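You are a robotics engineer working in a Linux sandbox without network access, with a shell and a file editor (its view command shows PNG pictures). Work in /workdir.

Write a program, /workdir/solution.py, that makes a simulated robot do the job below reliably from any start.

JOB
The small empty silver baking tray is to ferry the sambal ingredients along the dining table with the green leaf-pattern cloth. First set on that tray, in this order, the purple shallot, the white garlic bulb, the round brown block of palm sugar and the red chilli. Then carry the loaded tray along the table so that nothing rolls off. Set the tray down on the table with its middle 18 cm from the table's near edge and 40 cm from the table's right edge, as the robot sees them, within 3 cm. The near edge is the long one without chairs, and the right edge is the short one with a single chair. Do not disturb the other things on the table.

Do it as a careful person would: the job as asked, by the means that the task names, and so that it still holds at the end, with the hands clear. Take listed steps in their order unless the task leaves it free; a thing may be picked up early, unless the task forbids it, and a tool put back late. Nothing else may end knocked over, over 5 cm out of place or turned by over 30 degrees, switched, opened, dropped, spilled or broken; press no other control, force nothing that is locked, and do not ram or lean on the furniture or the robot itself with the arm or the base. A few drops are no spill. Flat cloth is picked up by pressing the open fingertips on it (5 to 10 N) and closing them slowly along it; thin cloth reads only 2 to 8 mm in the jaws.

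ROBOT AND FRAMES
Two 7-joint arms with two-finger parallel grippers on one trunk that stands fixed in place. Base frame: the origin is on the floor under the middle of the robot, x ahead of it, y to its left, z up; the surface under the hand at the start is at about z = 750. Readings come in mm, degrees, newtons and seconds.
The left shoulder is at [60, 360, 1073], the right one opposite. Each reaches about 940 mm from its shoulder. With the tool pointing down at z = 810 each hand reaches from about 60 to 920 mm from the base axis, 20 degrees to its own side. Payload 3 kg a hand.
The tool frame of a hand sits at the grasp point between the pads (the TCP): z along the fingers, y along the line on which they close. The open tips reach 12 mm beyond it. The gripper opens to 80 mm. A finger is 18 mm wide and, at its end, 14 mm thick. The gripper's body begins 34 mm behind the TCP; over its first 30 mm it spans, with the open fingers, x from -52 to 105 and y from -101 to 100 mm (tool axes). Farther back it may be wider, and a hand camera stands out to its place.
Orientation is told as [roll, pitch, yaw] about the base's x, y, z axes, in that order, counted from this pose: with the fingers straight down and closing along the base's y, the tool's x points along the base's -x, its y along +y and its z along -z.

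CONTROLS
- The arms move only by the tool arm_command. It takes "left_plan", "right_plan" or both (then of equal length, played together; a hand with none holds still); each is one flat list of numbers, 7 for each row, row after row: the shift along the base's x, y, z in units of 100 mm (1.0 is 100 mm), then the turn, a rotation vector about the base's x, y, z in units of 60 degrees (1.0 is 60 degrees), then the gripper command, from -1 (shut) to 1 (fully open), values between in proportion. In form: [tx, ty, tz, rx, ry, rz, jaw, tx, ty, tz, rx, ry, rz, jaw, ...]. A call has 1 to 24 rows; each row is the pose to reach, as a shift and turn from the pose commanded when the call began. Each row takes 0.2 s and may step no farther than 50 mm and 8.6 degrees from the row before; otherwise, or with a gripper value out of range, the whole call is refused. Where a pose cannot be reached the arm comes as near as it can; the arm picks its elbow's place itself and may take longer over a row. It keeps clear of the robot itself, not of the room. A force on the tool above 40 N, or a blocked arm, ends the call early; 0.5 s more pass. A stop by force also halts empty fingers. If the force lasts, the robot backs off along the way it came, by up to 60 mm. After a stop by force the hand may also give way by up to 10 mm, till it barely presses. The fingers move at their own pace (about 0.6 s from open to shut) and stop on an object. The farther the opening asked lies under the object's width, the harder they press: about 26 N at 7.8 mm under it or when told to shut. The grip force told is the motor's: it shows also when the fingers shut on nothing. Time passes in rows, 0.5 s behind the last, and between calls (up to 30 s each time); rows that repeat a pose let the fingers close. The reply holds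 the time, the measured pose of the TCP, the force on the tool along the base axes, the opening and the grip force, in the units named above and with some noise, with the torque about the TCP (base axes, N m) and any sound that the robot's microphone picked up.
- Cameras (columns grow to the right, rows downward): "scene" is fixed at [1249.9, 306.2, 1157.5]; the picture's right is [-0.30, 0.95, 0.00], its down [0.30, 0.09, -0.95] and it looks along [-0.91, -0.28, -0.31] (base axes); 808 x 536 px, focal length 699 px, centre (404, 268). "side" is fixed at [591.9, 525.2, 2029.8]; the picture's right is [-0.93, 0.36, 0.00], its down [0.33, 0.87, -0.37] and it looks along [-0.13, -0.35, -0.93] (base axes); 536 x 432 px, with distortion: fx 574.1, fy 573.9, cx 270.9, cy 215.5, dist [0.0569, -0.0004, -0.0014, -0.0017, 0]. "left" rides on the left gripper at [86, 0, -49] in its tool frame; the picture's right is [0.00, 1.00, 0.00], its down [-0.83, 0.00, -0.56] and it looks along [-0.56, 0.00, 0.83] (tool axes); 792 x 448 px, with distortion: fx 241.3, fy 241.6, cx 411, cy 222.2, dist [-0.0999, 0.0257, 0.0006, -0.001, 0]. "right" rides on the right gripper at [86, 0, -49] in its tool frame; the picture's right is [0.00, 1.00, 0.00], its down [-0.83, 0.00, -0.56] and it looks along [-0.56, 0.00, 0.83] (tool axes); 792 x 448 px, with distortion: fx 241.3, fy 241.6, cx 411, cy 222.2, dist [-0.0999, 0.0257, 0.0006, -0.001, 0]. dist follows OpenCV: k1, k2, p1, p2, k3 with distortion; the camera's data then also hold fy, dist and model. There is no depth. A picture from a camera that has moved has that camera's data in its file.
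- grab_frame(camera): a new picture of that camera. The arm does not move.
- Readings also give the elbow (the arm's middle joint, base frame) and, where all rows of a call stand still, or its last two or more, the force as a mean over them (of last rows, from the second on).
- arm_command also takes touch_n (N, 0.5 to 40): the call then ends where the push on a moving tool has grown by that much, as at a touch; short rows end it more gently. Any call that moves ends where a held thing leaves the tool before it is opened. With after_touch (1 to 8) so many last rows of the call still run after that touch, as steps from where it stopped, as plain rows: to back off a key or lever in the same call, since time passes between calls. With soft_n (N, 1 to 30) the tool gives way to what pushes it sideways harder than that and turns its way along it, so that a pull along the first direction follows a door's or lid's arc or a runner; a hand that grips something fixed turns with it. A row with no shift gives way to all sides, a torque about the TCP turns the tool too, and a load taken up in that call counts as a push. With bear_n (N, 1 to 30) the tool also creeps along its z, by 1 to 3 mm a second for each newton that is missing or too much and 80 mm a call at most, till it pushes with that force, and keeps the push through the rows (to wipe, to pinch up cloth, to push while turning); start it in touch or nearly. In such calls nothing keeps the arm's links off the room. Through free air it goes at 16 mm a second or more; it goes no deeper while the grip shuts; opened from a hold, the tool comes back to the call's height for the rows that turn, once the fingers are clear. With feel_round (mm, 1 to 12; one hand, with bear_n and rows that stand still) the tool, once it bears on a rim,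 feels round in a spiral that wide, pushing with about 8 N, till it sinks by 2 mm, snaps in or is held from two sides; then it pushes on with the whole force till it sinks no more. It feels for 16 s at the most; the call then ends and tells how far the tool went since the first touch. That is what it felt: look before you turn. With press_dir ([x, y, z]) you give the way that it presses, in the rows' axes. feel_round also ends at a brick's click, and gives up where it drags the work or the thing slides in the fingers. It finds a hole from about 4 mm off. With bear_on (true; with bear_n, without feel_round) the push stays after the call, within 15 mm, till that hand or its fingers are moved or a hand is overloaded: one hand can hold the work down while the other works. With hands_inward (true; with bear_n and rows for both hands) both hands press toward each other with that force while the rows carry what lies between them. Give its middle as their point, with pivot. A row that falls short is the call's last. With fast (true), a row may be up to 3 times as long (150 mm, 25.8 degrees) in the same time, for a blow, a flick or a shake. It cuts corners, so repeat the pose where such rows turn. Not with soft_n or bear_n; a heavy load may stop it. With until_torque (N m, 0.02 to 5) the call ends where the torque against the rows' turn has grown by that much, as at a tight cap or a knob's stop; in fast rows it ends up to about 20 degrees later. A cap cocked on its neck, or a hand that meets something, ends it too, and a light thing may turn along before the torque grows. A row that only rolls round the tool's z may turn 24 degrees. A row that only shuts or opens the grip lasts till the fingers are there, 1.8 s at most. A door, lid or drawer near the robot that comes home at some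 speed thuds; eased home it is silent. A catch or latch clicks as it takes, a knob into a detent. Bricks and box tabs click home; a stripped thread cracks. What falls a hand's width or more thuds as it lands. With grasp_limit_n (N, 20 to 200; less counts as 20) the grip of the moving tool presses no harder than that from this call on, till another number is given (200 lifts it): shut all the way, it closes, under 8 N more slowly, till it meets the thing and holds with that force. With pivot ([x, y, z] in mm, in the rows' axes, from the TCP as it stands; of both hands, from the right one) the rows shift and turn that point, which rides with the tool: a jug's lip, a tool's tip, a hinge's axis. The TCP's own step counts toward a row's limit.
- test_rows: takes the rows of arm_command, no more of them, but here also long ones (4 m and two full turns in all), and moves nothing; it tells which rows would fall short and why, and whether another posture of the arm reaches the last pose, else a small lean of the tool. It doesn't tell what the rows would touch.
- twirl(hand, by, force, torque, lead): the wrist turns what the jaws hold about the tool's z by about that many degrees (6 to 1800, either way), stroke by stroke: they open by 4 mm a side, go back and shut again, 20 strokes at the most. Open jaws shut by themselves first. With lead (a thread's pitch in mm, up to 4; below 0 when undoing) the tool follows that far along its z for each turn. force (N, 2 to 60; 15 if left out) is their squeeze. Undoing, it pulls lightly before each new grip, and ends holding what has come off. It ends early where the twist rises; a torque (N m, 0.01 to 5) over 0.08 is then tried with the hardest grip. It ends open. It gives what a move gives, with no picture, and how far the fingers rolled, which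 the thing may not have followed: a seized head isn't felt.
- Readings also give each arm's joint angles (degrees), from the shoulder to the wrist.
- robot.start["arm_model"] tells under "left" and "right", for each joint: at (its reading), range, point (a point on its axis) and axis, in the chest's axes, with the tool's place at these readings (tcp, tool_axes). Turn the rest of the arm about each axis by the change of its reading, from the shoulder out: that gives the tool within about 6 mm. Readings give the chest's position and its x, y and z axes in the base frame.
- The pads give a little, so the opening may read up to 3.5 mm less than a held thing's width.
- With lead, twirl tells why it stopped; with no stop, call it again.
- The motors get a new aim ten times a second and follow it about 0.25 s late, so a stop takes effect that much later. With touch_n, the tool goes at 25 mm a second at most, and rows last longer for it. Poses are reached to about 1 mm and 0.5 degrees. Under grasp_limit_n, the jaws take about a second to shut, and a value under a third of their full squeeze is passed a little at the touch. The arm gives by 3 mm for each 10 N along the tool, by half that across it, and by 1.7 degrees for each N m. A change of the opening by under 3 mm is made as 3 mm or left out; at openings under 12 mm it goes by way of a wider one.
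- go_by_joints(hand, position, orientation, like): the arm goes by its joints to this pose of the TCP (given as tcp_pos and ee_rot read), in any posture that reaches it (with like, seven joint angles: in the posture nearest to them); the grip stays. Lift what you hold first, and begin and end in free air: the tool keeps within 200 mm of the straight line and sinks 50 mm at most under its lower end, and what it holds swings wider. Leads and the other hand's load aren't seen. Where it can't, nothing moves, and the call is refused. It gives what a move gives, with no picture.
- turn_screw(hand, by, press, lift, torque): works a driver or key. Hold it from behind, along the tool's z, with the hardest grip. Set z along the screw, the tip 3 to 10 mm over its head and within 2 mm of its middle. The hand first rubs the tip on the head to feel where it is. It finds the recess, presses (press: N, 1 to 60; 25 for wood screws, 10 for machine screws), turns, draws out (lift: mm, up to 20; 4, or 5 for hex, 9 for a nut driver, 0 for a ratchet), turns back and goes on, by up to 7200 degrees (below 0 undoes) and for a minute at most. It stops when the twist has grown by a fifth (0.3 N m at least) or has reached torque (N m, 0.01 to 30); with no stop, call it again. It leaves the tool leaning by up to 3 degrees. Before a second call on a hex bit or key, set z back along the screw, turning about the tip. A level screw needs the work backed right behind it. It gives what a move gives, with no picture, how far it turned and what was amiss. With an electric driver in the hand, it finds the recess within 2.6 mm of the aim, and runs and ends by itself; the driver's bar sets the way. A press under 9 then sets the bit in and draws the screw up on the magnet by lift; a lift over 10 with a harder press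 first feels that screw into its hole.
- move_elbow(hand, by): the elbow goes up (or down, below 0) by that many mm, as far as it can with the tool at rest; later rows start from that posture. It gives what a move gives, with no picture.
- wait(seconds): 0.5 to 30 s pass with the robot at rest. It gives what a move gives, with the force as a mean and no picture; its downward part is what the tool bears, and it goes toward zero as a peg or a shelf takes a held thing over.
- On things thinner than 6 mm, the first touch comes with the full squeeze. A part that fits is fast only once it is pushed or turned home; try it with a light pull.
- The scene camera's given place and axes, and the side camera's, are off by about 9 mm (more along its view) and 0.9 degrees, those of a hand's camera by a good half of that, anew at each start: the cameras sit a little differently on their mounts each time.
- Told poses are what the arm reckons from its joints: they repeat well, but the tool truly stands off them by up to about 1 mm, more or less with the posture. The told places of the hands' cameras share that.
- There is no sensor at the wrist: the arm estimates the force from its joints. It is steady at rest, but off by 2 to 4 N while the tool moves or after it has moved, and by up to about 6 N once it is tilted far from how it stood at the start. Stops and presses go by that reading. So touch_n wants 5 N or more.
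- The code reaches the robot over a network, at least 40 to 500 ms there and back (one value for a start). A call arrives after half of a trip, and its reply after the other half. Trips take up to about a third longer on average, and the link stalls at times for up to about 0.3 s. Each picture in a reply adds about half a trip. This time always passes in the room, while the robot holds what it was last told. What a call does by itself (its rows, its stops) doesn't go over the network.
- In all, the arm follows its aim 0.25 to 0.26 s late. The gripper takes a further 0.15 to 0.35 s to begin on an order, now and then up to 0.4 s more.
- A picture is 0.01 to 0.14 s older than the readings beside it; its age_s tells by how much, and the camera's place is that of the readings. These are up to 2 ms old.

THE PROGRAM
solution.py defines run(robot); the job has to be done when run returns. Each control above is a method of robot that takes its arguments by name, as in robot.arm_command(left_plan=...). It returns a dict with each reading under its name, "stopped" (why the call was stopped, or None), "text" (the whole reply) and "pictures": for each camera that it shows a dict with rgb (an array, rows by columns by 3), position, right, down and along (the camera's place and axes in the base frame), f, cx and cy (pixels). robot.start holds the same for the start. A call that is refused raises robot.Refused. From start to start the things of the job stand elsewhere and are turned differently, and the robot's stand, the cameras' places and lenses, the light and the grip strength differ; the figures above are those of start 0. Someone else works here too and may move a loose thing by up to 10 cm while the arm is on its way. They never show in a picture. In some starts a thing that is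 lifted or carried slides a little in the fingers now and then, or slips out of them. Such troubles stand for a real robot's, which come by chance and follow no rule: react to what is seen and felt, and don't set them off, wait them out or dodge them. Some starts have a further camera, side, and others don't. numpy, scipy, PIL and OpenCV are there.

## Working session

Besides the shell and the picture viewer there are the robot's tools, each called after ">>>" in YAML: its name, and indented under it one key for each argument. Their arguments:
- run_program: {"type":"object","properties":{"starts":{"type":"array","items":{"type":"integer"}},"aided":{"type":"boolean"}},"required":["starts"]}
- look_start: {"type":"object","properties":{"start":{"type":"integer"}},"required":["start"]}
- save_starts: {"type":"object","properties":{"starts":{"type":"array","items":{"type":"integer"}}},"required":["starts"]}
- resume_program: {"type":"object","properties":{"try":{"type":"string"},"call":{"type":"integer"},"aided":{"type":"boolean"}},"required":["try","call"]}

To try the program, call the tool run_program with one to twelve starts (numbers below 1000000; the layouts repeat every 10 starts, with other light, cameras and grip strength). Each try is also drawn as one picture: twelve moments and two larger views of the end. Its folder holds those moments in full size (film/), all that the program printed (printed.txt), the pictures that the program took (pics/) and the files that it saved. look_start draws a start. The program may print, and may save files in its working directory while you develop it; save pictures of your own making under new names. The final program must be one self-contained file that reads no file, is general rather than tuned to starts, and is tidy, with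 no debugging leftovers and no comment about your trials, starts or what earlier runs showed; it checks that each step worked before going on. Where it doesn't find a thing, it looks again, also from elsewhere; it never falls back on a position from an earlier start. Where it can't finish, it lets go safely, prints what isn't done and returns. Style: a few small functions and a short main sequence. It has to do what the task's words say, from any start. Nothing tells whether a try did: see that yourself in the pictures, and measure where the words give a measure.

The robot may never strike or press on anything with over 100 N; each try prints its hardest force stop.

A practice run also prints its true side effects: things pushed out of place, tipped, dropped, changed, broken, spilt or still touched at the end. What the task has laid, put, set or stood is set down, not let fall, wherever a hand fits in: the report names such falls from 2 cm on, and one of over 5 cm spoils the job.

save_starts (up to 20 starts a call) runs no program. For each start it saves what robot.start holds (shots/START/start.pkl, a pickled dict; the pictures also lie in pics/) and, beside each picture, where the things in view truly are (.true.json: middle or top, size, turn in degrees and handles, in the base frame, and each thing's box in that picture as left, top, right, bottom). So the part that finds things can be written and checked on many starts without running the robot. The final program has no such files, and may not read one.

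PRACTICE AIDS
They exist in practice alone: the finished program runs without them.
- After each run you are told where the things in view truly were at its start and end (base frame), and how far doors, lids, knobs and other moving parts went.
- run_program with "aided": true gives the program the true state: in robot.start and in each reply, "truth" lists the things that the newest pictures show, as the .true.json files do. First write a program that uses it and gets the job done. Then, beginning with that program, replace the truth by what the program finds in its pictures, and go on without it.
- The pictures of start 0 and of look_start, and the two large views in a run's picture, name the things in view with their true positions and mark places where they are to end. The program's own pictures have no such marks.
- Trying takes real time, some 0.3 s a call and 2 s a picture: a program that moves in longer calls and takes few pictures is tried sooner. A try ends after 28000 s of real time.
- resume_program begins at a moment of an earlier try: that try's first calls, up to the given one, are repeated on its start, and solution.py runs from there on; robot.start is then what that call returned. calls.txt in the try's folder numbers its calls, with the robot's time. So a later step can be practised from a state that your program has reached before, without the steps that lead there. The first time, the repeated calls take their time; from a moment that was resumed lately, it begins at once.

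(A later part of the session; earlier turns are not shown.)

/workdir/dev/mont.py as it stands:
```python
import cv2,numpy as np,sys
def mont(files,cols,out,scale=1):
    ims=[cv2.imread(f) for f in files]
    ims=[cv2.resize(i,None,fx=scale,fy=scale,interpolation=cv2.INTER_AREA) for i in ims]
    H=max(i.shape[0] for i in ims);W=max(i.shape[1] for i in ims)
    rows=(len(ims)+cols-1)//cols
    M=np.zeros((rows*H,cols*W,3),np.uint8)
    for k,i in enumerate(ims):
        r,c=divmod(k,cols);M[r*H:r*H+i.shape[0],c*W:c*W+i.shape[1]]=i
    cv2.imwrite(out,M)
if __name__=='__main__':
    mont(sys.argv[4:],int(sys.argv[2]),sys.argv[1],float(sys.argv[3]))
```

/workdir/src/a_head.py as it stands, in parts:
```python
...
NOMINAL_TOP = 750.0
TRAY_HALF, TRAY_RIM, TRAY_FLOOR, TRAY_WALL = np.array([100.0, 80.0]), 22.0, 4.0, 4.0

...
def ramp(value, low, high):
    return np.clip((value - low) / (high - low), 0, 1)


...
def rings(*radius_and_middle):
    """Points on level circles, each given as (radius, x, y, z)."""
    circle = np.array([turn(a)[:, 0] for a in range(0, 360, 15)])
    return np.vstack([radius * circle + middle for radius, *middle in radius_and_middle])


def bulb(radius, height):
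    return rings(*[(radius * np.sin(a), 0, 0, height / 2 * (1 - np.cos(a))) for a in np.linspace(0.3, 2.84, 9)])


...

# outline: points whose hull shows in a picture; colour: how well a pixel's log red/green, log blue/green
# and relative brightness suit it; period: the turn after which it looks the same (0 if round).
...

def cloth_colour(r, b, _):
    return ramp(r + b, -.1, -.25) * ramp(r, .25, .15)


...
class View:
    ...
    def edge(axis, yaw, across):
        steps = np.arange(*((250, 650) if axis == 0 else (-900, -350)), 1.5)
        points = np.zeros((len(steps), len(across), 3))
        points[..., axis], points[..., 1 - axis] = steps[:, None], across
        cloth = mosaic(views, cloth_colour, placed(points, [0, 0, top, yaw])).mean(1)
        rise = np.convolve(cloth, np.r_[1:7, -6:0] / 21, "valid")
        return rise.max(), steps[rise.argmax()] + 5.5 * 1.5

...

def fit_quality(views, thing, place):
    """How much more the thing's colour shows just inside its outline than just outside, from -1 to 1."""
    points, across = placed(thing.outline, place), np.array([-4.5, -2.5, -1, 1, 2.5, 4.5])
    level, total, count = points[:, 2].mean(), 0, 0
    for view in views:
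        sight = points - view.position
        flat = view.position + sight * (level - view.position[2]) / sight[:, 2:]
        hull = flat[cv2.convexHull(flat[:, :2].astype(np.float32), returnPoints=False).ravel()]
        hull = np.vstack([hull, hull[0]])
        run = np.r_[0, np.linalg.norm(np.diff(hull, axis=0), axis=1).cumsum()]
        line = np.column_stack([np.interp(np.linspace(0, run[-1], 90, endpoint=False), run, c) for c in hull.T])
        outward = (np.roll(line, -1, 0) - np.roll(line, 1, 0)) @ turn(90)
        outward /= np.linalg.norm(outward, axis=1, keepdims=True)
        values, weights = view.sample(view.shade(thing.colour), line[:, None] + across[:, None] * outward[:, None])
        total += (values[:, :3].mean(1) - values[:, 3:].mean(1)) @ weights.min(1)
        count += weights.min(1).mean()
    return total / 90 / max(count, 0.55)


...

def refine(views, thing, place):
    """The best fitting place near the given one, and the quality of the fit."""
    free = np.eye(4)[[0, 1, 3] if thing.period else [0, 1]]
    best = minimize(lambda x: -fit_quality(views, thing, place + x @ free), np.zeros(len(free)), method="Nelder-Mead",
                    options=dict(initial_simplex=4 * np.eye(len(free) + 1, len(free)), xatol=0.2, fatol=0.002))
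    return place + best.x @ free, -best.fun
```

View /workdir/start0/pics/000_scene.png

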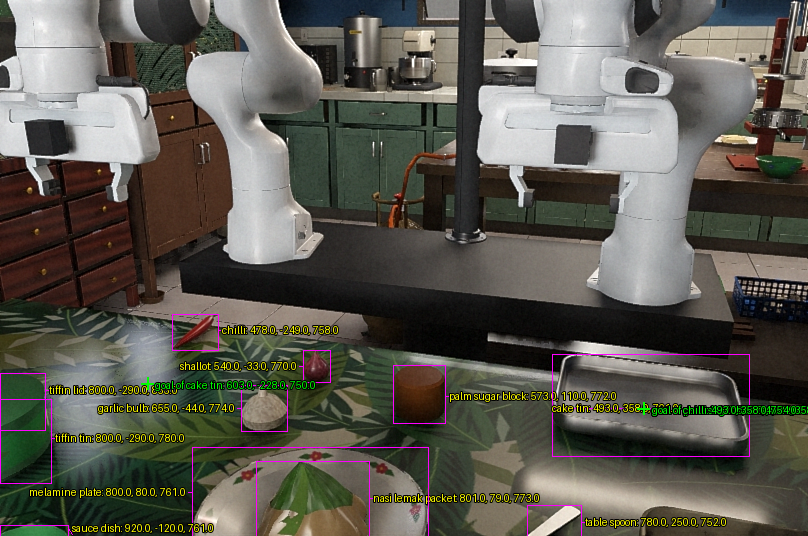

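View /workdir/start0/pics/000_side.png

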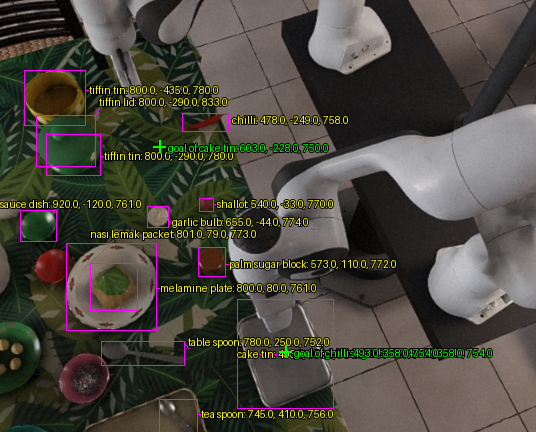

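```bash
cd /workdir && cat dev/summ.py; python3 dev/summ.py 2>&1 | head -80; ls runs/005_start0 runs/005_start0/pics | head -40; cat shots/0/pics/*scene*.true.json | head -c 3500
```

```text
import json,pickle,sys
for s in range(20):
    d=pickle.load(open(f'shots/{s}/start.pkl','rb'))
    T={}
    for c in d['pictures']:
        for t in json.load(open(f'shots/{s}/pics/000_{c}.true.json'))['things']:
            T[(t['name'],'top' in t, tuple(t.get('centre',t.get('top'))))]=t
    print('---',s,d['left_tcp_pos'],d['right_tcp_pos'],d['left_ee_rot'],d['right_ee_rot'],list(d['pictures']), d['chest position'])
    for c,p in d['pictures'].items(): print('   ',c,p['rgb'].shape,p['position'],p['f'],p['cx'],p['cy'],p.get('dist'))
    for k,t in T.items():
        if t['name'] in('shallot','garlic bulb','palm sugar block','chilli','cake tin','dining table','melamine plate'):
            print('   ',t['name'],t.get('centre',t.get('top')),t['size'],t['yaw'],t.get('tilt'))
--- 0 [506.5, 257.6, 994.6] [606.0, -287.8, 991.8] [0.0, 0.0, 0.0] [0.0, 0.1, 0.1] ['scene', 'right', 'left', 'side'] [0.0, -0.1, 1073.1]
    scene (536, 808, 3) [1249.9  306.2 1157.5] 698.7 404.0 268.0 None
    right (448, 792, 3) [ 520.2 -286.9 1040. ] 241.3 411.0 222.2 [-0.0999  0.0257  0.0006 -0.001   0.    ]
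    left (448, 792, 3) [ 420.7  258.1 1043.7] 241.3 411.0 222.2 [-0.0999  0.0257  0.0006 -0.001   0.    ]
    side (432, 536, 3) [ 591.9  525.2 2029.8] 574.1 270.9 215.5 [ 0.0569 -0.0004 -0.0014 -0.0017  0.    ]
    shallot [540.0, -33.0, 770.0] [34.0, 30.0, 40.0] -61.0 0
    cake tin [493.0, 358.0, 754.0] [192.0, 152.0] -90.0 None
    garlic bulb [655.0, -44.0, 774.0] [50.0, 50.0, 48.0] 148.0 0
    palm sugar block [573.0, 110.0, 772.0] [60.0, 60.0, 45.0] 137.0 0
    chilli [478.0, -249.0, 758.0] [105.0, 22.0, 16.0] 11.0 0
    cake tin [493.0, 358.0, 761.0] [200.0, 160.0, 22.0] -90.0 0
    dining table [850.0, 73.0, 750.0] [1315.0, 760.0] -90.0 None
    melamine plate [800.0, 80.0, 761.0] [200.0, 190.0, 23.0] -90.0 0
--- 1 [508.9, 131.3, 986.8] [548.8, -310.1, 1009.7] [0.0, 0.0, 0.0] [-0.1, 0.0, 0.1] ['scene', 'right', 'left', 'side'] [-0.0, 0.1, 1072.9]
    scene (536, 808, 3) [ 393.  -785.8 1032.6] 736.3 404.0 268.0 None
    right (448, 792, 3) [ 463.7 -310.  1057.8] 241.3 411.0 222.2 [-0.0999  0.0257  0.0006 -0.001   0.    ]
    left (448, 792, 3) [ 423.5  131.1 1035.6] 241.3 411.0 222.2 [-0.0999  0.0257  0.0006 -0.001   0.    ]
    side (432, 536, 3) [ 454.  -193.4 1667.2] 563.1 270.9 215.5 [ 0.0569 -0.0004 -0.0014 -0.0017  0.    ]
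    shallot [601.0, 106.0, 770.0] [34.0, 30.0, 40.0] -159.0 0
    cake tin [471.0, 142.0, 754.0] [192.0, 152.0] -90.0 None
    garlic bulb [500.0, -170.0, 774.0] [50.0, 50.0, 48.0] -32.0 0
    palm sugar block [603.0, -18.0, 772.0] [60.0, 60.0, 45.0] -17.0 0
    chilli [435.0, -85.0, 758.0] [105.0, 22.0, 16.0] 17.0 0
    cake tin [471.0, 142.0, 761.0] [200.0, 160.0, 22.0] -90.0 0
    dining table [800.0, 73.0, 750.0] [1315.0, 760.0] -90.0 None
    melamine plate [750.0, 80.0, 761.0] [200.0, 190.0, 23.0] -90.0 0
--- 2 [557.1, 221.7, 1076.7] [560.2, -273.3, 1083.6] [0.0, 0.0, 0.0] [0.0, 0.0, 0.0] ['scene', 'right', 'left', 'side'] [-0.0, -0.0, 1073.2]
    scene (536, 808, 3) [1065.8 -624.4 1069.1] 736.3 404.0 268.0 None
    right (448, 792, 3) [ 474.6 -272.  1131.4] 241.3 411.0 222.2 [-0.0999  0.0257  0.0006 -0.001   0.    ]
    left (448, 792, 3) [ 471.5  222.  1125.5] 241.3 411.0 222.2 [-0.0999  0.0257  0.0006 -0.001   0.    ]
    side (432, 536, 3) [ 465.3  -52.  1713.2] 499.8 270.9 215.5 [ 0.0569 -0.0004 -0.0014 -0.0017  0.    ]
    shallot [525.0, 3.0, 770.0] [34.0, 30.0, 40.0] -77.0 0
    cake tin [578.0, 142.0, 754.0] [192.0, 152.0] -90.0 None
    garlic bulb [589.0, -8.0, 774.0] [50.0, 50.0, 48.0] -180.0 0
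    palm sugar block [828.0, -133.0, 772.0] [60.0, 60.0, 45.0] 153.0 0
    chilli [665.0, -220.0, 758.0] [105.0, 22.0, 16.0] 70.0 0
    cake tin [578.0, 142.0, 761.0] [200.0, 160.0, 22.0] -90.0 0
    dining table [900.0, 72.0, 750.0] [1315.0, 760.0] -90.0 None
--- 3 [521.0, 116.0, 1084.2] [525.0, -317.3, 999.7] [0.0, -0.1, 0.0] [0.0, 0.0, 0.1] ['scene', 'right', 'left', 'side'] [0.0, 0.2, 1073.1]
    scene (536, 808, 3) [ 144.5  621.6 1028.1] 711.3 404.0 268.0 None
    right (448, 792, 3) [ 439.2 -318.1 1047.9] 241.3 411.0 222.2 [-0.0999  0.0257  0.0006 -0.001   0.    ]
    left (448, 792, 3) [ 435.3  115.8 1133.2] 241.3 411.0 222.2 [-0.0999  0.0257  0.0006 -0.001   0.    ]
    side (432, 536, 3) [ 373.8 -122.5 1666.7] 515.1 270.9 215.5 [ 0.0569 -0.0004 -0.0014 -0.0017  0.    ]
    shallot [589.0, -102.0, 770.0] [34.0, 30.0, 40.0] 59.0 0
    cake tin [537.0, 120.0, 754.0] [192.0, 152.0] -90.0 None
    garlic bulb [467.0, -197.0, 774.0] [50.0, 50.0, 48.0] 79.0 0
    palm sugar block [681.0, -106.0, 772.0] [60.0, 60.0, 45.0] -106.0 0
    chilli [603.0, -205.0, 758.0] [105.0, 22.0, 16.0] 152.0 0
    cake tin [537.0, 120.0, 761.0] [200.0, 160.0, 22.0] -90.0 0
    dining table [850.0, 72.0, 750.0] [1315.0, 760.0] -90.0 None
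    melamine plate [800.0, 80.0, 761.0] [200.0, 190.0, 23.0] -90.0 0
--- 4 [535.9, 80.6, 983.6] [510.5, -421.0, 989.2] [0.0, 0.0, -0.1] [0.0, 0.0, 0.0] ['scene', 'right', 'left', 'side'] [0.0, 0.0, 1073.0]
    scene (536, 808, 3) [1231.3  274.7 1239.1] 733.4 404.0 268.0 None
    right (448, 792, 3) [ 423.5 -421.4 1037.3] 241.3 411.0 222.2 [-0.0999  0.0257  0.0006 -0.001   0.    ]
    left (448, 792, 3) [ 449.1   80.8 1032.4] 241.3 411.0 222.2 [-0.0999  0.0257  0.0006 -0.001   0.    ]
    side (432, 536, 3) [ 698.9  252.5 1725.8] 448.6 270.9 215.5 [ 0.0569 -0.0004 -0.0014 -0.0017  0.    ]
    shallot [521.0, -78.0, 770.0] [34.0, 30.0, 40.0] 93.0 0
    cake tin [504.0, 293.0, 754.0] [192.0, 152.0] -90.0 None
    garlic bulb [600.0, -312.0, 774.0] [50.0, 50.0, 48.0] 120.0 0
    palm sugar block [520.0, -178.0, 772.0] [60.0, 60.0, 45.0] 67.0 0
    chilli [635.0, -88.0, 758.0] [105.0, 22.0, 16.0] 50.0 0
    cake tin [504.0, 293.0, 761.0] [200.0, 160.0, 22.0] -90.0 0
    dining table [850.0, 22.0, 750.0] [1315.0, 760.0] -90.0 None
    melamine plate [800.0, 30.0, 761.0] [200.0, 190.0, 23.0] -90.0 0
--- 5 [588.3, 198.5, 1005.3] [513.0, -279.8, 1050.2] [0.0, 0.0, 0.0] [0.2, -0.2, 0.0] ['scene', 'right', 'left', 'side'] [0.1, 0.1, 1073.0]
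    scene (536, 808, 3) [ 853.2  791.6 1065. ] 736.3 404.0 268.0 None
    right (448, 792, 3) [ 426.2 -280.6 1098.2] 241.3 411.0 222.2 [-0.0999  0.0257  0.0006 -0.001   0.    ]
    left (448, 792, 3) [ 502.1  198.4 1054.4] 241.3 411.0 222.2 [-0.0999  0.0257  0.0006 -0.001   0.    ]
    side (432, 536, 3) [ 868.9  216.6 2061.6] 574.1 270.9 215.5 [ 0.0569 -0.0004 -0.0014 -0.0017  0.    ]
    shallot [572.0, 29.0, 770.0] [34.0, 30.0, 40.0] -78.0 0
    cake tin [489.0, 323.0, 754.0] [192.0, 152.0] -90.0 None
    garlic bulb [513.0, -338.0, 774.0] [50.0, 50.0, 48.0] -138.0 0
    palm sugar block [600.0, 151.0, 772.0] [60.0, 60.0, 45.0] -163.0 0
    chilli [654.0, -25.0, 758.0] [105.0, 22.0, 16.0] -83.0 0
    cake tin [489.0, 323.0, 761.0] [200.0, 160.0, 22.0] -90.0 0
    dining table [850.0, 22.0, 750.0] [1315.0, 760.0] -90.0 None
    melamine plate [800.0, 30.0, 761.0] [200.0, 190.0, 23.0] -90.0 0
--- 6 [571.6, 213.4, 1037.0] [521.2, -233.5, 1053.5] [0.0, 0.0, 0.0] [0.0, 0.0, -0.2] ['scene', 'right', 'left', 'side'] [-0.2, 0.1, 1073.1]
    scene (536, 808, 3) [ 194.6  700.4 1165.2] 663.7 404.0 268.0 None
    right (448, 792, 3) [ 435.4 -234.3 1101.4] 241.3 411.0 222.2 [-0.0999  0.0257  0.0006 -0.001   0.    ]
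runs/005_start0:
calls.txt
film
film.png
pics
printed.txt
solution.py

runs/005_start0/pics:
000_left.json
000_left.png
000_right.json
000_right.png
000_scene.json
000_scene.png
000_side.json
000_side.png
002_left.json
002_left.png
003_right.json
003_right.png
011_left.json
011_left.png
018_left.json
018_left.png
020_left.json
020_left.png
021_right.json
021_right.png
029_left.json
029_left.png
036_left.json
036_left.png
038_left.json
038_left.png
039_right.json
039_right.png
047_left.json
047_left.png
054_left.json
{"time_s": 0.0, "things": [{"name": "shallot", "centre": [540.0, -33.0, 770.0], "size": [34.0, 30.0, 40.0], "yaw": -61.0, "tilt": 0, "foot_top_z": [750.0, 790.0], "box": [303, 350, 330, 382]}, {"name": "cake tin", "top": [493.0, 358.0, 754.0], "size": [192.0, 152.0], "yaw": -90.0}, {"name": "garlic bulb", "centre": [655.0, -44.0, 774.0], "size": [50.0, 50.0, 48.0], "yaw": 148.0, "tilt": 0, "foot_top_z": [750.0, 798.0], "box": [241, 385, 287, 431]}, {"name": "palm sugar block", "centre": [573.0, 110.0, 772.0], "size": [60.0, 60.0, 45.0], "yaw": 137.0, "tilt": 0, "foot_top_z": [750.0, 795.0], "box": [393, 365, 445, 423]}, {"name": "chilli", "centre": [478.0, -249.0, 758.0], "size": [105.0, 22.0, 16.0], "yaw": 11.0, "tilt": 0, "foot_top_z": [750.0, 766.0], "box": [172, 314, 218, 350]}, {"name": "cake tin", "centre": [493.0, 358.0, 761.0], "size": [200.0, 160.0, 22.0], "yaw": -90.0, "tilt": 0, "foot_top_z": [750.0, 772.0], "box": [552, 354, 749, 456]}, {"name": "dining table", "top": [850.0, 73.0, 750.0], "size": [1315.0, 760.0], "yaw": -90.0}, {"name": "tiffin lid", "centre": [800.0, -290.0, 833.0], "size": [136.0, 136.0, 57.0], "yaw": -90.0, "tilt": 0, "foot_top_z": [805.0, 862.0], "box": [0, 373, 45, 430]}, {"name": "tiffin tin", "centre": [800.0, -290.0, 780.0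], "size": [132.0, 126.0, 60.0], "yaw": -90.0, "tilt": 0, "foot_top_z": [750.0, 810.0], "box": [0, 399, 51, 483]}, {"name": "tiffin tin", "centre": [800.0, -435.0, 780.0], "size": [132.0, 126.0, 60.0], "yaw": -90.0, "tilt": 0, "foot_top_z": [750.0, 810.0]}, {"name": "table spoon", "centre": [780.0, 250.0, 752.0], "size": [180.0, 40.0, 7.0], "yaw": -30.0, "tilt": 1, "foot_top_z": [746.0, 758.0], "box": [527, 505, 581, 536]}, {"name": "tea spoon", "centre": [745.0, 410.0, 756.0], "size": [120.0, 26.0, 7.0], "yaw": -65.0, "tilt": 2, "foot_top_z": [750.0, 762.0]}, {"name": "nasi lemak packet", "centre": [801.0, 79.0, 773.0], "corners": [[845.0, 61.0, 759.0], [812.0, 128.0, 760.0], [756.0, 104.0, 754.0], [775.0, 35.0, 759.0]], "top_z": 820.0, "box": [256, 461, 369, 536]}, {"name": "melamine plate", "centre": [800.0, 80.0, 761.0], "size": [200.0, 190.0, 23.0], "yaw": -90.0, "tilt": 0, "foot_top_z": [750.0, 773.0], "box": [192, 447, 428, 536]}, {"name": "sauce dish", "centre": [920.0, -120.0, 761.0], "size": [80.0, 80.0, 22.0], "yaw": -90.0, "tilt": 0, "foot_top_z": [750.0, 772.0], "box": [0, 525, 68, 536]}, {"name": "tea spoon", "centre": [745.0, 520.0, 756.0], "size": [120.0, 26.0, 7.0], "yaw": -65.0, "tilt": 2, "foot_top_z": [750.0, 762.0]}]}
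```

```bash
cd /workdir && ls runs/005_start0/pics/*.png | tr '\n' ' '; cat runs/005_start0/printed.txt | head -60; python3 dev/mont.py dev/m1.png 2 1 runs/005_start0/pics/029_left.png runs/005_start0/pics/036_left.png runs/005_start0/pics/047_left.png runs/005_start0/pics/054_left.png
```

```text
runs/005_start0/pics/000_left.png runs/005_start0/pics/000_right.png runs/005_start0/pics/000_scene.png runs/005_start0/pics/000_side.png runs/005_start0/pics/002_left.png runs/005_start0/pics/003_right.png runs/005_start0/pics/011_left.png runs/005_start0/pics/018_left.png runs/005_start0/pics/020_left.png runs/005_start0/pics/021_right.png runs/005_start0/pics/029_left.png runs/005_start0/pics/036_left.png runs/005_start0/pics/038_left.png runs/005_start0/pics/039_right.png runs/005_start0/pics/047_left.png runs/005_start0/pics/054_left.png runs/005_start0/pics/056_left.png runs/005_start0/pics/057_right.png runs/005_start0/pics/065_right.png runs/005_start0/pics/076_right.png runs/005_start0/pics/078_left.png runs/005_start0/pics/079_right.png runs/005_start0/pics/089_left.png runs/005_start0/pics/090_right.png runs/005_start0/pics/095_left.png runs/005_start0/pics/096_right.png runs/005_start0/pics/098_left.png runs/005_start0/pics/099_right.png runs/005_start0/pics/103_left.png runs/005_start0/pics/104_right.png runs/005_start0/pics/110_left.png runs/005_start0/pics/111_right.png hover left [539.5, -32.9, 881.0] [0.0, 0.0, 0.1] F [1.0, 0.0, -3.5] [-0.07, -0.1, -0.08] open 51.9 0.1 stop None t 5.9
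down left [540.3, -32.9, 767.5] [0.0, 0.0, 0.1] F [0.1, 1.2, -0.2] [-0.18, -0.21, 0.05] open 51.9 0.0 stop None t 9.7
shut left [540.4, -33.0, 767.2] [-0.1, 0.0, 0.1] F [0.7, 2.6, 1.4] [-0.29, -0.06, 0.11] open 29.2 25.8 stop None t 11.3
lift left [540.1, -32.6, 837.1] [0.0, 0.0, 0.1] F [2.0, 1.8, -1.1] [-0.07, -0.02, -0.03] open 29.2 26.2 stop None t 13.0
over left [540.8, 417.2, 836.8] [0.0, 0.0, -0.4] F [1.2, 2.1, -2.3] [-0.13, -0.12, 0.05] open 28.9 25.7 stop None t 17.8
stopped stopped in row 10 (left hand): the force on the tool changed by as much as was asked; the commanded pose now lies on the row's line, as far along as the tool got
set left [540.9, 418.2, 771.6] [-0.1, 0.2, 0.1] F [-0.2, 2.3, 0.2] [-0.13, -0.16, 0.0] open 28.9 26.1 stop stopped in row 10 (left hand): the force on the tool changed by as much as was asked; the commanded pose now lies on the row's line, as far along as the tool got t 23.0
open left [540.9, 418.2, 771.5] [-0.1, 0.2, 0.1] F [-0.4, 1.9, -0.3] [-0.13, -0.17, 0.0] open 43.7 0.1 stop None t 24.5
up left [540.3, 417.9, 900.1] [-0.1, 0.1, 0.1] F [0.0, 1.5, -1.6] [-0.16, -0.2, -0.21] open 43.7 0.0 stop None t 27.3
    shallot [540.0, 422.0, 774.0] -64.0 0
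    cake tin [493.0, 359.0, 761.0] -90.0 0
hover left [655.7, -44.2, 879.7] [0.5, -0.1, -0.2] F [0.9, 0.5, -1.6] [-0.11, 0.07, 0.11] open 69.8 0.2 stop None t 30.9
down left [654.6, -44.4, 769.8] [0.1, 0.3, 0.3] F [2.2, 1.5, -2.2] [-0.13, 0.18, 0.09] open 69.8 0.1 stop None t 34.3
shut left [654.9, -44.2, 769.9] [0.2, -0.1, 0.3] F [-0.6, 2.0, -0.9] [-0.13, -0.18, 0.12] open 47.6 25.7 stop None t 36.3
lift left [654.8, -43.7, 839.8] [0.0, 0.3, -0.2] F [0.9, 2.9, -2.6] [-0.32, -0.07, 0.04] open 47.6 25.6 stop None t 38.0
over left [534.9, 309.4, 840.5] [-0.3, -0.1, 0.2] F [0.8, -0.8, -1.2] [0.14, -0.12, 0.11] open 47.6 25.8 stop None t 42.1
stopped stopped in row 9 (left hand): the force on the tool changed by as much as was asked; the commanded pose now lies on the row's line, as far along as the tool got
set left [535.3, 310.3, 774.0] [0.2, -0.1, -0.1] F [1.3, 1.9, -1.3] [-0.24, 0.14, 0.07] open 47.6 25.8 stop stopped in row 9 (left hand): the force on the tool changed by as much as was asked; the commanded pose now lies on the row's line, as far along as the tool got t 46.2
open left [535.3, 310.3, 774.0] [0.2, -0.1, -0.1] F [1.3, 1.9, -1.1] [-0.23, 0.14, 0.07] open 62.4 0.1 stop None t 47.7
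up left [534.4, 309.2, 899.9] [-0.2, -0.1, 0.3] F [0.8, 0.7, -1.1] [-0.18, -0.03, 0.09] open 62.4 0.1 stop None t 50.5
    garlic bulb [535.0, 310.0, 778.0] 147.0 0
    cake tin [493.0, 359.0, 761.0] -90.0 0
hover left [573.7, 110.6, 879.6] [0.2, 0.3, 0.1] F [1.1, 2.9, -1.8] [-0.25, -0.04, 0.0] open 80.0 0.1 stop None t 52.9
down left [572.9, 110.3, 779.6] [0.2, 0.0, 0.1] F [0.4, 1.8, -1.8] [-0.14, -0.11, 0.19] open 80.0 0.2 stop None t 56.1
shut left [572.9, 110.4, 779.7] [0.2, 0.0, 0.1] F [0.8, 1.5, -1.9] [-0.12, -0.1, 0.18] open 58.5 25.4 stop None t 58.1
lift left [572.6, 110.0, 849.2] [0.2, 0.0, 0.1] F [3.0, 3.2, -4.8] [-0.25, 0.25, 0.04] open 58.5 26.5 stop None t 59.8
over left [497.9, 367.8, 850.2] [-0.3, 0.3, -89.9] F [0.0, -0.5, -4.0] [0.07, -0.15, 0.03] open 58.5 25.9 stop None t 63.2
stopped stopped in row 9 (left hand): the force on the tool changed by as much as was asked; the commanded pose now lies on the row's line, as far along as the tool got
set left [498.1, 368.5, 784.0] [0.0, -0.1, -90.3] F [-0.9, 2.2, -2.6] [-0.23, -0.37, 0.18] open 58.5 25.8 stop stopped in row 9 (left hand): the force on the tool changed by as much as was asked; the commanded pose now lies on the row's line, as far along as the tool got t 67.4
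open left [498.1, 368.5, 784.0] [0.0, -0.1, -90.3] F [-0.8, 2.2, -2.9] [-0.26, -0.33, 0.19] open 72.5 0.0 stop None t 68.8
up left [497.0, 367.9, 899.7] [0.0, -0.2, -90.3] F [0.2, 1.2, -2.6] [-0.07, -0.28, -0.11] open 72.5 0.2 stop None t 71.4
    palm sugar block [498.0, 369.0, 776.0] 47.0 0
    cake tin [493.0, 359.0, 761.0] -90.0 0
hover right [477.7, -248.8, 880.3] [-0.2, -0.1, 11.0] F [0.5, -0.8, 1.2] [-0.04, 0.2, -0.1] open 35.5 0.2 stop None t 75.2
down right [478.7, -249.0, 763.7] [0.4, 0.0, 11.1] F [0.9, 1.0, 2.9] [-0.06, 0.18, -0.03] open 35.5 0.0 stop None t 78.6
shut right [478.7, -249.1, 763.8] [0.4, 0.0, 11.1] F [0.8, 0.9, 3.2] [-0.06, 0.18, -0.03] open 11.3 25.4 stop None t 80.1
lift right [478.0, -249.7, 833.7] [-0.1, 0.3, 11.0] F [2.8, 0.5, -1.3] [-0.12, 0.13, 0.0] open 10.9 26.3 stop None t 81.8
over right [443.8, 348.7, 833.3] [0.2, 0.0, 89.0] F [1.9, -0.1, 0.7] [-0.04, 0.12, -0.05] open 10.9 26.2 stop None t 88.6
set right [439.9, 349.0, 791.3] [-0.3, -0.3, 89.4] F [2.0, -0.6, 1.0] [0.1, 0.21, -0.03] open 10.9 26.1 stop None t 96.7
open right [439.9, 349.0, 791.2] [-0.3, -0.3, 89.4] F [2.0, -0.6, 1.1] [0.09, 0.21, -0.01] open 28.1 0.1 stop None t 98.2
up right [440.8, 352.6, 865.6] [0.1, -0.3, 89.9] F [1.1, 0.8, 0.8] [-0.15, 0.16, 0.1] open 28.1 0.1 stop None t 100.5
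    chilli [439.0, 348.0, 762.0] 96.0 0
    cake tin [493.0, 359.0, 761.0] -90.0 0
goal [ 603. -227.  750.]
0 every row is in reach
5 every row is in reach
10 every row is in reach
15 every row is in reach
20 every row is in reach
hover left [492.5, 457.0, 849.7] [-14.8, 0.0, -0.1] F [1.7, 2.3, -0.6] [-0.32, 0.04, 0.06] open 24.2 0.1 stop None t 112.9
hover right [495.0, 259.8, 850.1] [15.0, 0.3, -0.2] F [2.4, 1.5, -0.9] [-0.17, 0.37, 0.24] open 24.2 0.2 stop None t 112.9
near left [493.1, 457.0, 789.9] [-14.8, 0.0, -0.1] F [1.8, 2.1, -1.1] [-0.43, 0.1, 0.07] open 24.2 0.0 stop None t 115.9
near right [491.1, 261.7, 789.0] [15.1, -0.2, -0.2] F [1.4, -1.1, -0.9] [0.05, 0.23, 0.15] open 24.2 0.0 stop None t 115.9
down left [492.5, 456.8, 769.2] [-15.3, -0.1, -0.1] F [3.2, 0.9, -0.5] [-0.04, 0.09, -0.02] open 24.2 0.0 stop None t 118.0
down right [493.3, 260.7, 770.1] [15.1, -0.2, 0.3] F [0.8, 0.8, -0.2] [-0.02, 0.17, 0.13] open 24.2 0.0 stop None t 118.0
shut left [492.7, 458.0, 769.1] [-14.6, -0.1, 0.0] F [0.9, 4.5, 0.6] [0.27, -0.14, 0.03] open 7.0 26.0 stop None t 119.7
shut right [493.5, 259.5, 769.5] [14.4, -0.1, 0.2] F [2.9, -1.4, -0.5] [-0.39, 0.25, 0.19] open 6.6 26.2 stop None t 119.7
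    cake tin [493.0, 359.0, 761.0] -90.0 0
lift left [492.8, 458.4, 805.3] [-14.5, -0.1, 0.0] F [0.9, 8.9, -4.3] [0.0, 0.05, -0.05] open 7.0 26.2 stop None t 122.8
lift right [492.9, 260.0, 803.1] [14.6, 0.0, 0.0] F [0.9, -6.1, -3.3] [-0.5, 0.04, 0.05] open 6.6 26.0 stop None t 122.8
```

View /workdir/dev/m1.png

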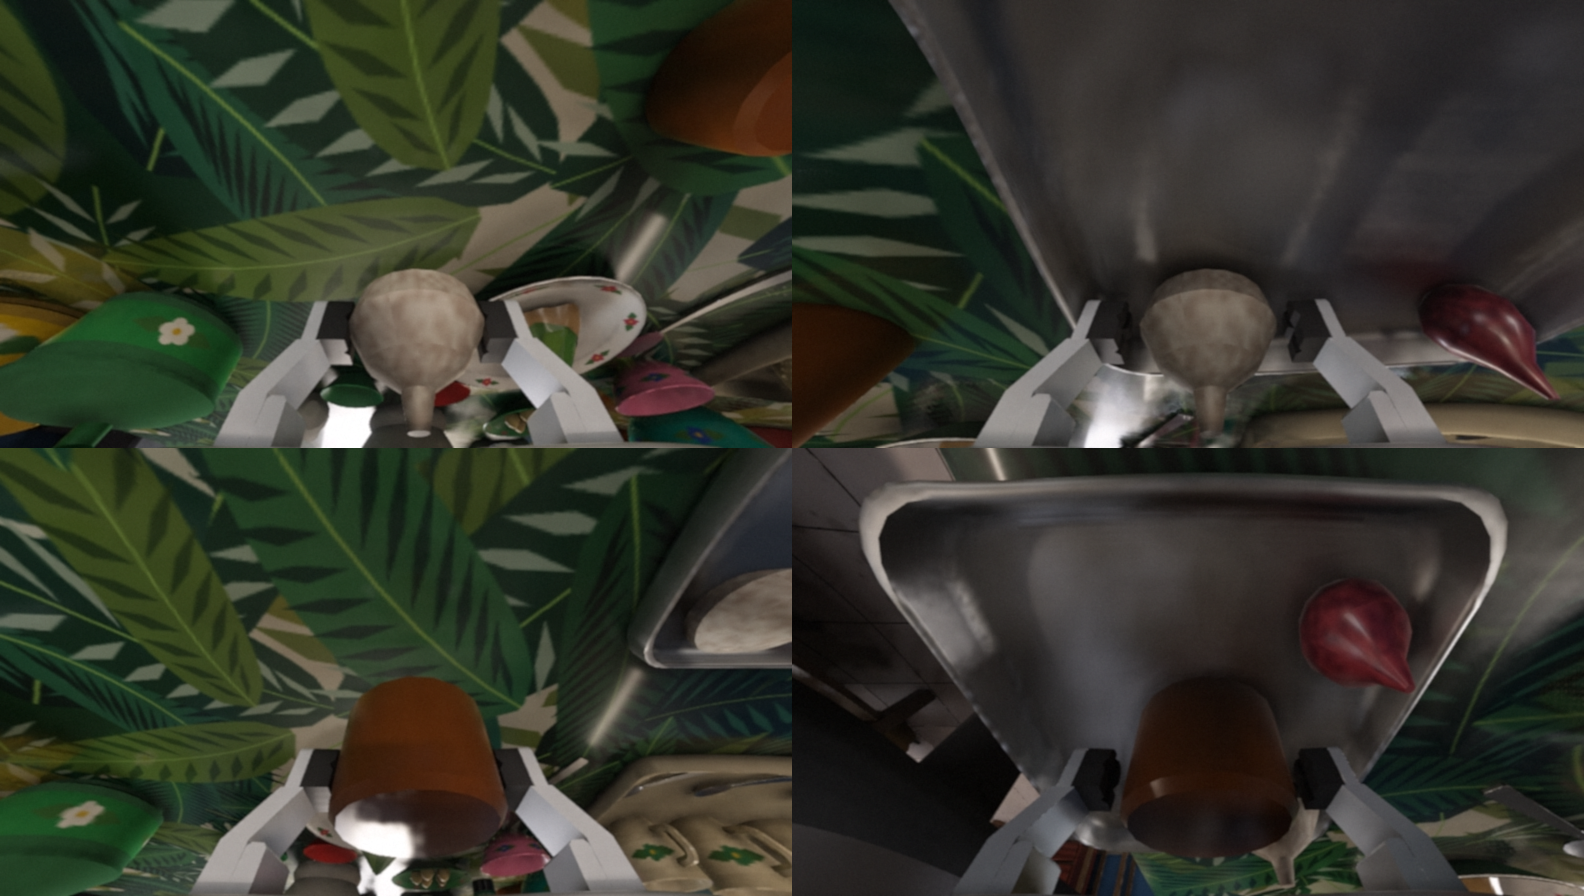

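```bash
cd /workdir && python3 - <<'EOF'
import re
s=open('src/a_head.py').read()
a=s.index('# outline: points whose hull'); b=s.index('def cloth_colour')
s=s[:a]+'''# outline: points whose hull shows in a picture.  profile: its heights at so many mm inside its edge.
# colour: how well a pixel's log red/green, log blue/green and relative brightness suit it.
# period: the turn after which it looks the same (0 if round).  hold, width: where the pads take it, how thick it is there.
Thing = namedtuple("Thing", "outline profile colour period hold width")
THINGS = {
    "shallot": Thing(bulb(15.5, 31), {0: 20, 10: 32, 12: 40},
                     lambda r, b, _: ramp(r, .15, .4) * ramp(r, 1.45, 1.2) * ramp(b, -.22, -.08), 0, (0, 0, 16), 32),
    "garlic": Thing(bulb(24.5, 34), {0: 22, 10: 33, 18: 36, 20: 48},
                    lambda r, b, light: ramp(r + b, -.25, -.1) * ramp(r, .35, .25) * ramp(light, .3, .9), 0, (0, 0, 19), 50),
    "palm sugar": Thing(rings((30, 0, 0, 0), (29, 0, 0, 30), (27, 0, 0, 44)), {0: 45},
                        lambda r, b, _: ramp(r, .12, .35) * ramp(r, 1.15, .95) * ramp(b, -.15, -.3), 0, (0, 0, 28), 60),
    "chilli": Thing(rings((7, -45, 0, 8), (7.5, -25, 0, 8), (6, 5, 0, 8), (4, 28, 0, 7), (1.2, 51, 0, 6)), {0: 16},
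                    lambda r, b, _: ramp(r, .3, .9) * ramp(b, .06, -.02) * ramp(b, -.6, -.45), 360, (-10, 0, 14.5), 14),
    "tray": Thing(rings(*[(16, x * 84, y * 64, 22) for x, y in product((-1, 1), repeat=2)]), {4: 22, 5: TRAY_FLOOR},
                  lambda r, b, _: ramp(r + b, -.22, -.06) * ramp(abs(r - b), .4, .25), 180, (98, 0, 18), 4),
}


'''+s[b:]
s=s.replace('TRAY_HALF, TRAY_RIM, TRAY_FLOOR, TRAY_WALL = np.array([100.0, 80.0]), 22.0, 4.0, 4.0','TRAY_INSIDE, TRAY_FLOOR = np.array([96.0, 76.0]), 4.0')
s=s.replace('def fit_quality(views, thing, place):','def fit_quality(views, thing, place, band=1):')
s=s.replace('np.array([-4.5, -2.5, -1, 1, 2.5, 4.5])','band * np.array([-4.5, -2.5, -1, 1, 2.5, 4.5])')
a=s.index('def refine(')
s=s[:a]+'''def refine(views, thing, place):
    """The best fitting place near the given one, and the quality of the fit."""
    free = np.eye(4)[[0, 1, 3] if thing.period else [0, 1]]
    for band in (2.5, 1):
        best = minimize(lambda x: -fit_quality(views, thing, place + x @ free, band), np.zeros(len(free)), method="Nelder-Mead",
                        options=dict(initial_simplex=3 * band * np.eye(len(free) + 1, len(free), -1), xatol=0.3, fatol=0.002))
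        place = place + best.x @ free
    return place, -best.fun
'''
open('src/a_head.py','w').write(s)
EOF
time python3 dev/t1.py
```

```text
0 table err [ 4.8  3.2 -1.2  0. ] 0.8
  shallot    0.3,2.6          q 0.68 0.22 0.20   0.6s | -0.3,2.6        q 0.82      | -0.3,2.7        q 0.83      |
  garlic     -0.5,1.9         q 0.58 0.19 0.18   0.6s | -0.8,2.3        q 0.56 0.18 | -1.1,2.3        q 0.59 0.11 |
  palm sugar 0.4,2.1          q 0.60 0.10 0.09   0.6s | 2.3,0.6         q 0.80      | 1.9,1.6         q 0.78      |
  chilli     -1.6,0.8,-8.1    q 0.60 0.19 0.14   1.3s | -0.1,0.9,-8.5   q 0.77      | 0.4,0.8,-8.6    q 0.78      |
  tray       1.9,1.6,0.0      q 0.49 0.31 0.19   1.0s | -0.1,1.6,-0.3   q 0.72 0.35 | 0.1,1.7,-0.0    q 0.79 0.40 |
1 table err [ 5.2  0.2 -0.4  0. ] 0.8
  shallot    1.1,-0.4         q 0.80 0.21 0.18   0.6s | 0.4,-0.1        q 0.87 0.20 | 1.0,-0.3        q 0.88      |
  garlic     2.0,-0.4         q 0.69 0.20 0.19   0.6s | 1.0,-0.3        q 0.72 0.13 | 0.9,-0.2        q 0.71 0.07 |
  palm sugar 2.0,-0.3         q 0.68 0.12 0.10   0.6s | 2.4,-1.6        q 0.78 0.13 | 2.1,-1.3        q 0.81 0.05 |
  chilli     -0.2,-2.3,-7.9   q 0.62 0.19 0.17   1.3s | 0.6,-1.7,-9.1   q 0.77      | 1.1,-1.4,-8.9   q 0.76      |
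  tray       2.4,-0.5,0.2     q 0.66 0.29 0.20   1.0s | 1.9,-0.1,0.3    q 0.78 0.34 | 2.1,0.3,0.4     q 0.83 0.37 |
2 table err [ 5.8  0.2 -0.1  0. ] 0.7
  shallot    1.7,1.2          q 0.79 0.36 0.17   0.6s | 1.7,0.7         q 0.94      | 1.3,1.4         q 0.95      |
  garlic     1.5,0.8          q 0.64 0.19 0.17   0.6s | 1.0,0.9         q 0.67 0.15 | 1.0,0.8         q 0.64 0.08 |
  palm sugar 3.6,0.5          q 0.71 0.18 0.10   0.6s | 2.9,0.2         q 0.86 0.28 | 2.3,0.5         q 0.87 0.17 |
  chilli     0.5,-3.2,-7.0    q 0.45 0.23 0.14   1.3s | -0.8,-2.4,-5.8  q 0.62      | -0.4,-2.4,-6.2  q 0.62      |
  tray       2.3,0.7,0.1      q 0.73 0.21 0.21   0.9s | 2.3,0.9,0.1     q 0.78 0.38 | 1.9,0.6,0.3     q 0.81 0.81 |
3 table err [ 4.8  0.2 -1.5  0. ] 0.8
  shallot    -0.8,0.3         q 0.73 0.20 0.19   0.7s | -1.1,0.1        q 0.83      | -0.9,-0.1       q 0.86      |
  garlic     0.3,0.0          q 0.60 0.19 0.19   0.6s | -0.5,0.1        q 0.65 0.17 | -0.5,0.2        q 0.67 0.14 |
  palm sugar 0.7,-0.4         q 0.67 0.10 0.10   0.7s | 1.0,-1.1        q 0.83 0.09 | 0.9,-0.8        q 0.82 0.06 |
  chilli     -2.1,-2.3,-6.8   q 0.52 0.23 0.10   1.3s | 1.9,-2.5,-8.8   q 0.68      | 2.3,-2.3,-9.2   q 0.70      |
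  tray       0.7,0.1,0.1      q 0.73 0.20 0.20   1.1s | 0.5,0.1,0.0     q 0.75 0.32 | 0.2,-0.3,0.4    q 0.77 0.76 |
4 table err [3.2 0.8 0.2 0. ] 0.8
  shallot    -0.0,1.1         q 0.67 0.29 0.20   0.7s | -2.2,1.2        q 0.72 0.12 | -2.3,0.6        q 0.81 0.14 |
  garlic     -1.5,0.3         q 0.45 0.20 0.16   0.6s | -2.1,-0.0       q 0.40 0.08 | -2.2,0.4        q 0.43 0.14 |
  palm sugar -1.0,-0.1        q 0.65 0.12 0.10   0.6s | 0.0,-0.5        q 0.73      | -0.5,-0.3       q 0.74      |
  chilli     -1.2,-1.7,-6.9   q 0.53 0.24 0.15   1.3s | -1.5,-0.8,-6.9  q 0.70      | -1.7,-0.6,-6.5  q 0.69      |
  tray       0.9,0.7,-0.1     q 0.52 0.20 0.04   1.0s | 1.2,0.8,-0.2    q 0.65 0.35 | 1.2,0.8,-0.5    q 0.71 0.38 |
5 table err [ 9.2 -0.  -1.1  0.5] 0.7
  shallot    -1.0,1.6         q 0.80 0.22 0.21   0.6s | -0.1,1.3        q 0.92 0.21 | 0.0,1.2         q 0.91 0.21 |
  garlic     -0.6,0.9         q 0.40 0.19 0.19   0.6s | -0.4,1.4        q 0.43 0.10 | -1.0,1.3        q 0.49 0.05 |
  palm sugar -0.2,2.5         q 0.58 0.12 0.08   0.6s | 2.1,-0.7        q 0.83 0.06 | 1.8,-0.0        q 0.83      |
  chilli     -2.9,-2.5,-8.3   q 0.54 0.21 0.13   1.3s | -4.4,-1.5,-8.5  q 0.61      | -4.3,-0.1,-7.3  q 0.56      |
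  tray       1.6,0.5,-0.2     q 0.51 0.20 0.05   0.9s | 0.1,1.2,-0.1    q 0.74 0.36 | -0.1,1.0,0.0    q 0.77 0.39 |
6 table err [ 3.2 -2.8  0.1  0. ] 0.7
  shallot    -0.2,-1.6        q 0.74 0.22 0.20   0.6s | -0.7,-1.0       q 0.80      | -1.5,-0.6       q 0.81 0.01 |
  garlic     -0.6,-1.3        q 0.56 0.18 0.18   0.5s | -1.0,-1.2       q 0.56 0.16 | -0.4,-1.3       q 0.54 0.10 |
  palm sugar 0.1,-2.3         q 0.68 0.09 0.09   0.6s | 0.5,-2.6        q 0.79 0.05 | 0.2,-1.9        q 0.82      |
  chilli     -2.7,-1.0,-7.0   q 0.50 0.15 0.13   1.4s | -1.6,0.1,-8.2   q 0.68 0.17 | 0.8,0.3,-9.6    q 0.71 0.03 |
  tray       0.6,-0.9,-0.4    q 0.57 0.57 0.19   1.0s | -0.8,-0.8,0.2   q 0.74 0.36 | -1.4,-0.8,0.5   q 0.74 0.34 |
7 table err [ 5.2  1.8 -0.3  0. ] 0.7
  shallot    1.8,0.6          q 0.80 0.24 0.19   0.6s | 0.4,0.4         q 0.89      | 0.5,0.6         q 0.90      |
  garlic     1.3,0.5          q 0.61 0.19 0.17   0.6s | 0.9,0.5         q 0.64 0.04 | 0.4,0.1         q 0.70      |
  palm sugar 1.0,0.7          q 0.68 0.13 0.13   0.7s | 2.6,-0.7        q 0.78      | 2.8,-0.3        q 0.77      |
  chilli     -2.0,-3.3,-4.9   q 0.42 0.18 0.14   1.4s | 5.3,-2.1,-8.0   q 0.62 0.23 | 8.9,-2.4,-7.5   q 0.64 0.13 |
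  tray       1.8,-0.2,-0.0    q 0.62 0.19 0.19   1.1s | 1.2,-0.0,0.1    q 0.71 0.17 | 1.2,0.4,-0.0    q 0.81 0.81 |
8 table err [ 3.8  0.2 -0.8  0. ] 0.8
  shallot    0.7,-0.1         q 0.76 0.21 0.21   0.7s | -0.0,0.1        q 0.82 0.21 | -0.1,-0.0       q 0.84 0.07 |
  garlic     0.6,-0.1         q 0.68 0.19 0.18   0.6s | 0.6,-0.4        q 0.70 0.25 | -1.1,-1.2       q 0.72 0.10 |
  palm sugar 0.7,-0.4         q 0.67 0.12 0.10   0.7s | 2.1,-0.7        q 0.81      | 1.7,-0.1        q 0.80      |
  chilli     -1.0,-1.9,-7.9   q 0.64 0.17 0.13   1.3s | 9.9,-2.7,-11.2  q 0.58      | 3.4,0.1,-13.0   q 0.57      |
  tray       0.7,0.3,0.2      q 0.69 0.23 0.20   1.1s | 0.5,0.1,0.2     q 0.79 0.08 | 0.4,1.3,0.0     q 0.83 0.83 |
9 table err [ 3.8 -0.2 -0.8  0. ] 0.7
  shallot    0.2,-0.3         q 0.78 0.25 0.23   0.6s | -1.2,-0.4       q 0.90      | -1.3,0.0        q 0.93      |
  garlic     -0.4,-0.5        q 0.66 0.19 0.18   0.6s | -0.8,-0.8       q 0.66 0.14 | -1.5,-1.0       q 0.69 0.10 |
  palm sugar -0.5,0.4         q 0.65 0.13 0.08   0.6s | 0.5,-0.6        q 0.80 0.13 | 0.2,0.3         q 0.79 0.04 |
  chilli     1.7,-2.2,-7.0    q 0.57 0.16 0.09   1.3s | -0.1,-2.2,-5.8  q 0.66      | -1.2,-1.9,-5.5  q 0.70      |
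  tray       1.2,-0.4,0.4     q 0.53 0.53 0.18   1.1s | -1.1,0.1,0.3    q 0.61 0.32 | -0.6,-0.1,-0.2  q 0.66 0.36 |
real	0m59.785s
user	0m58.464s
sys	0m1.103s
```

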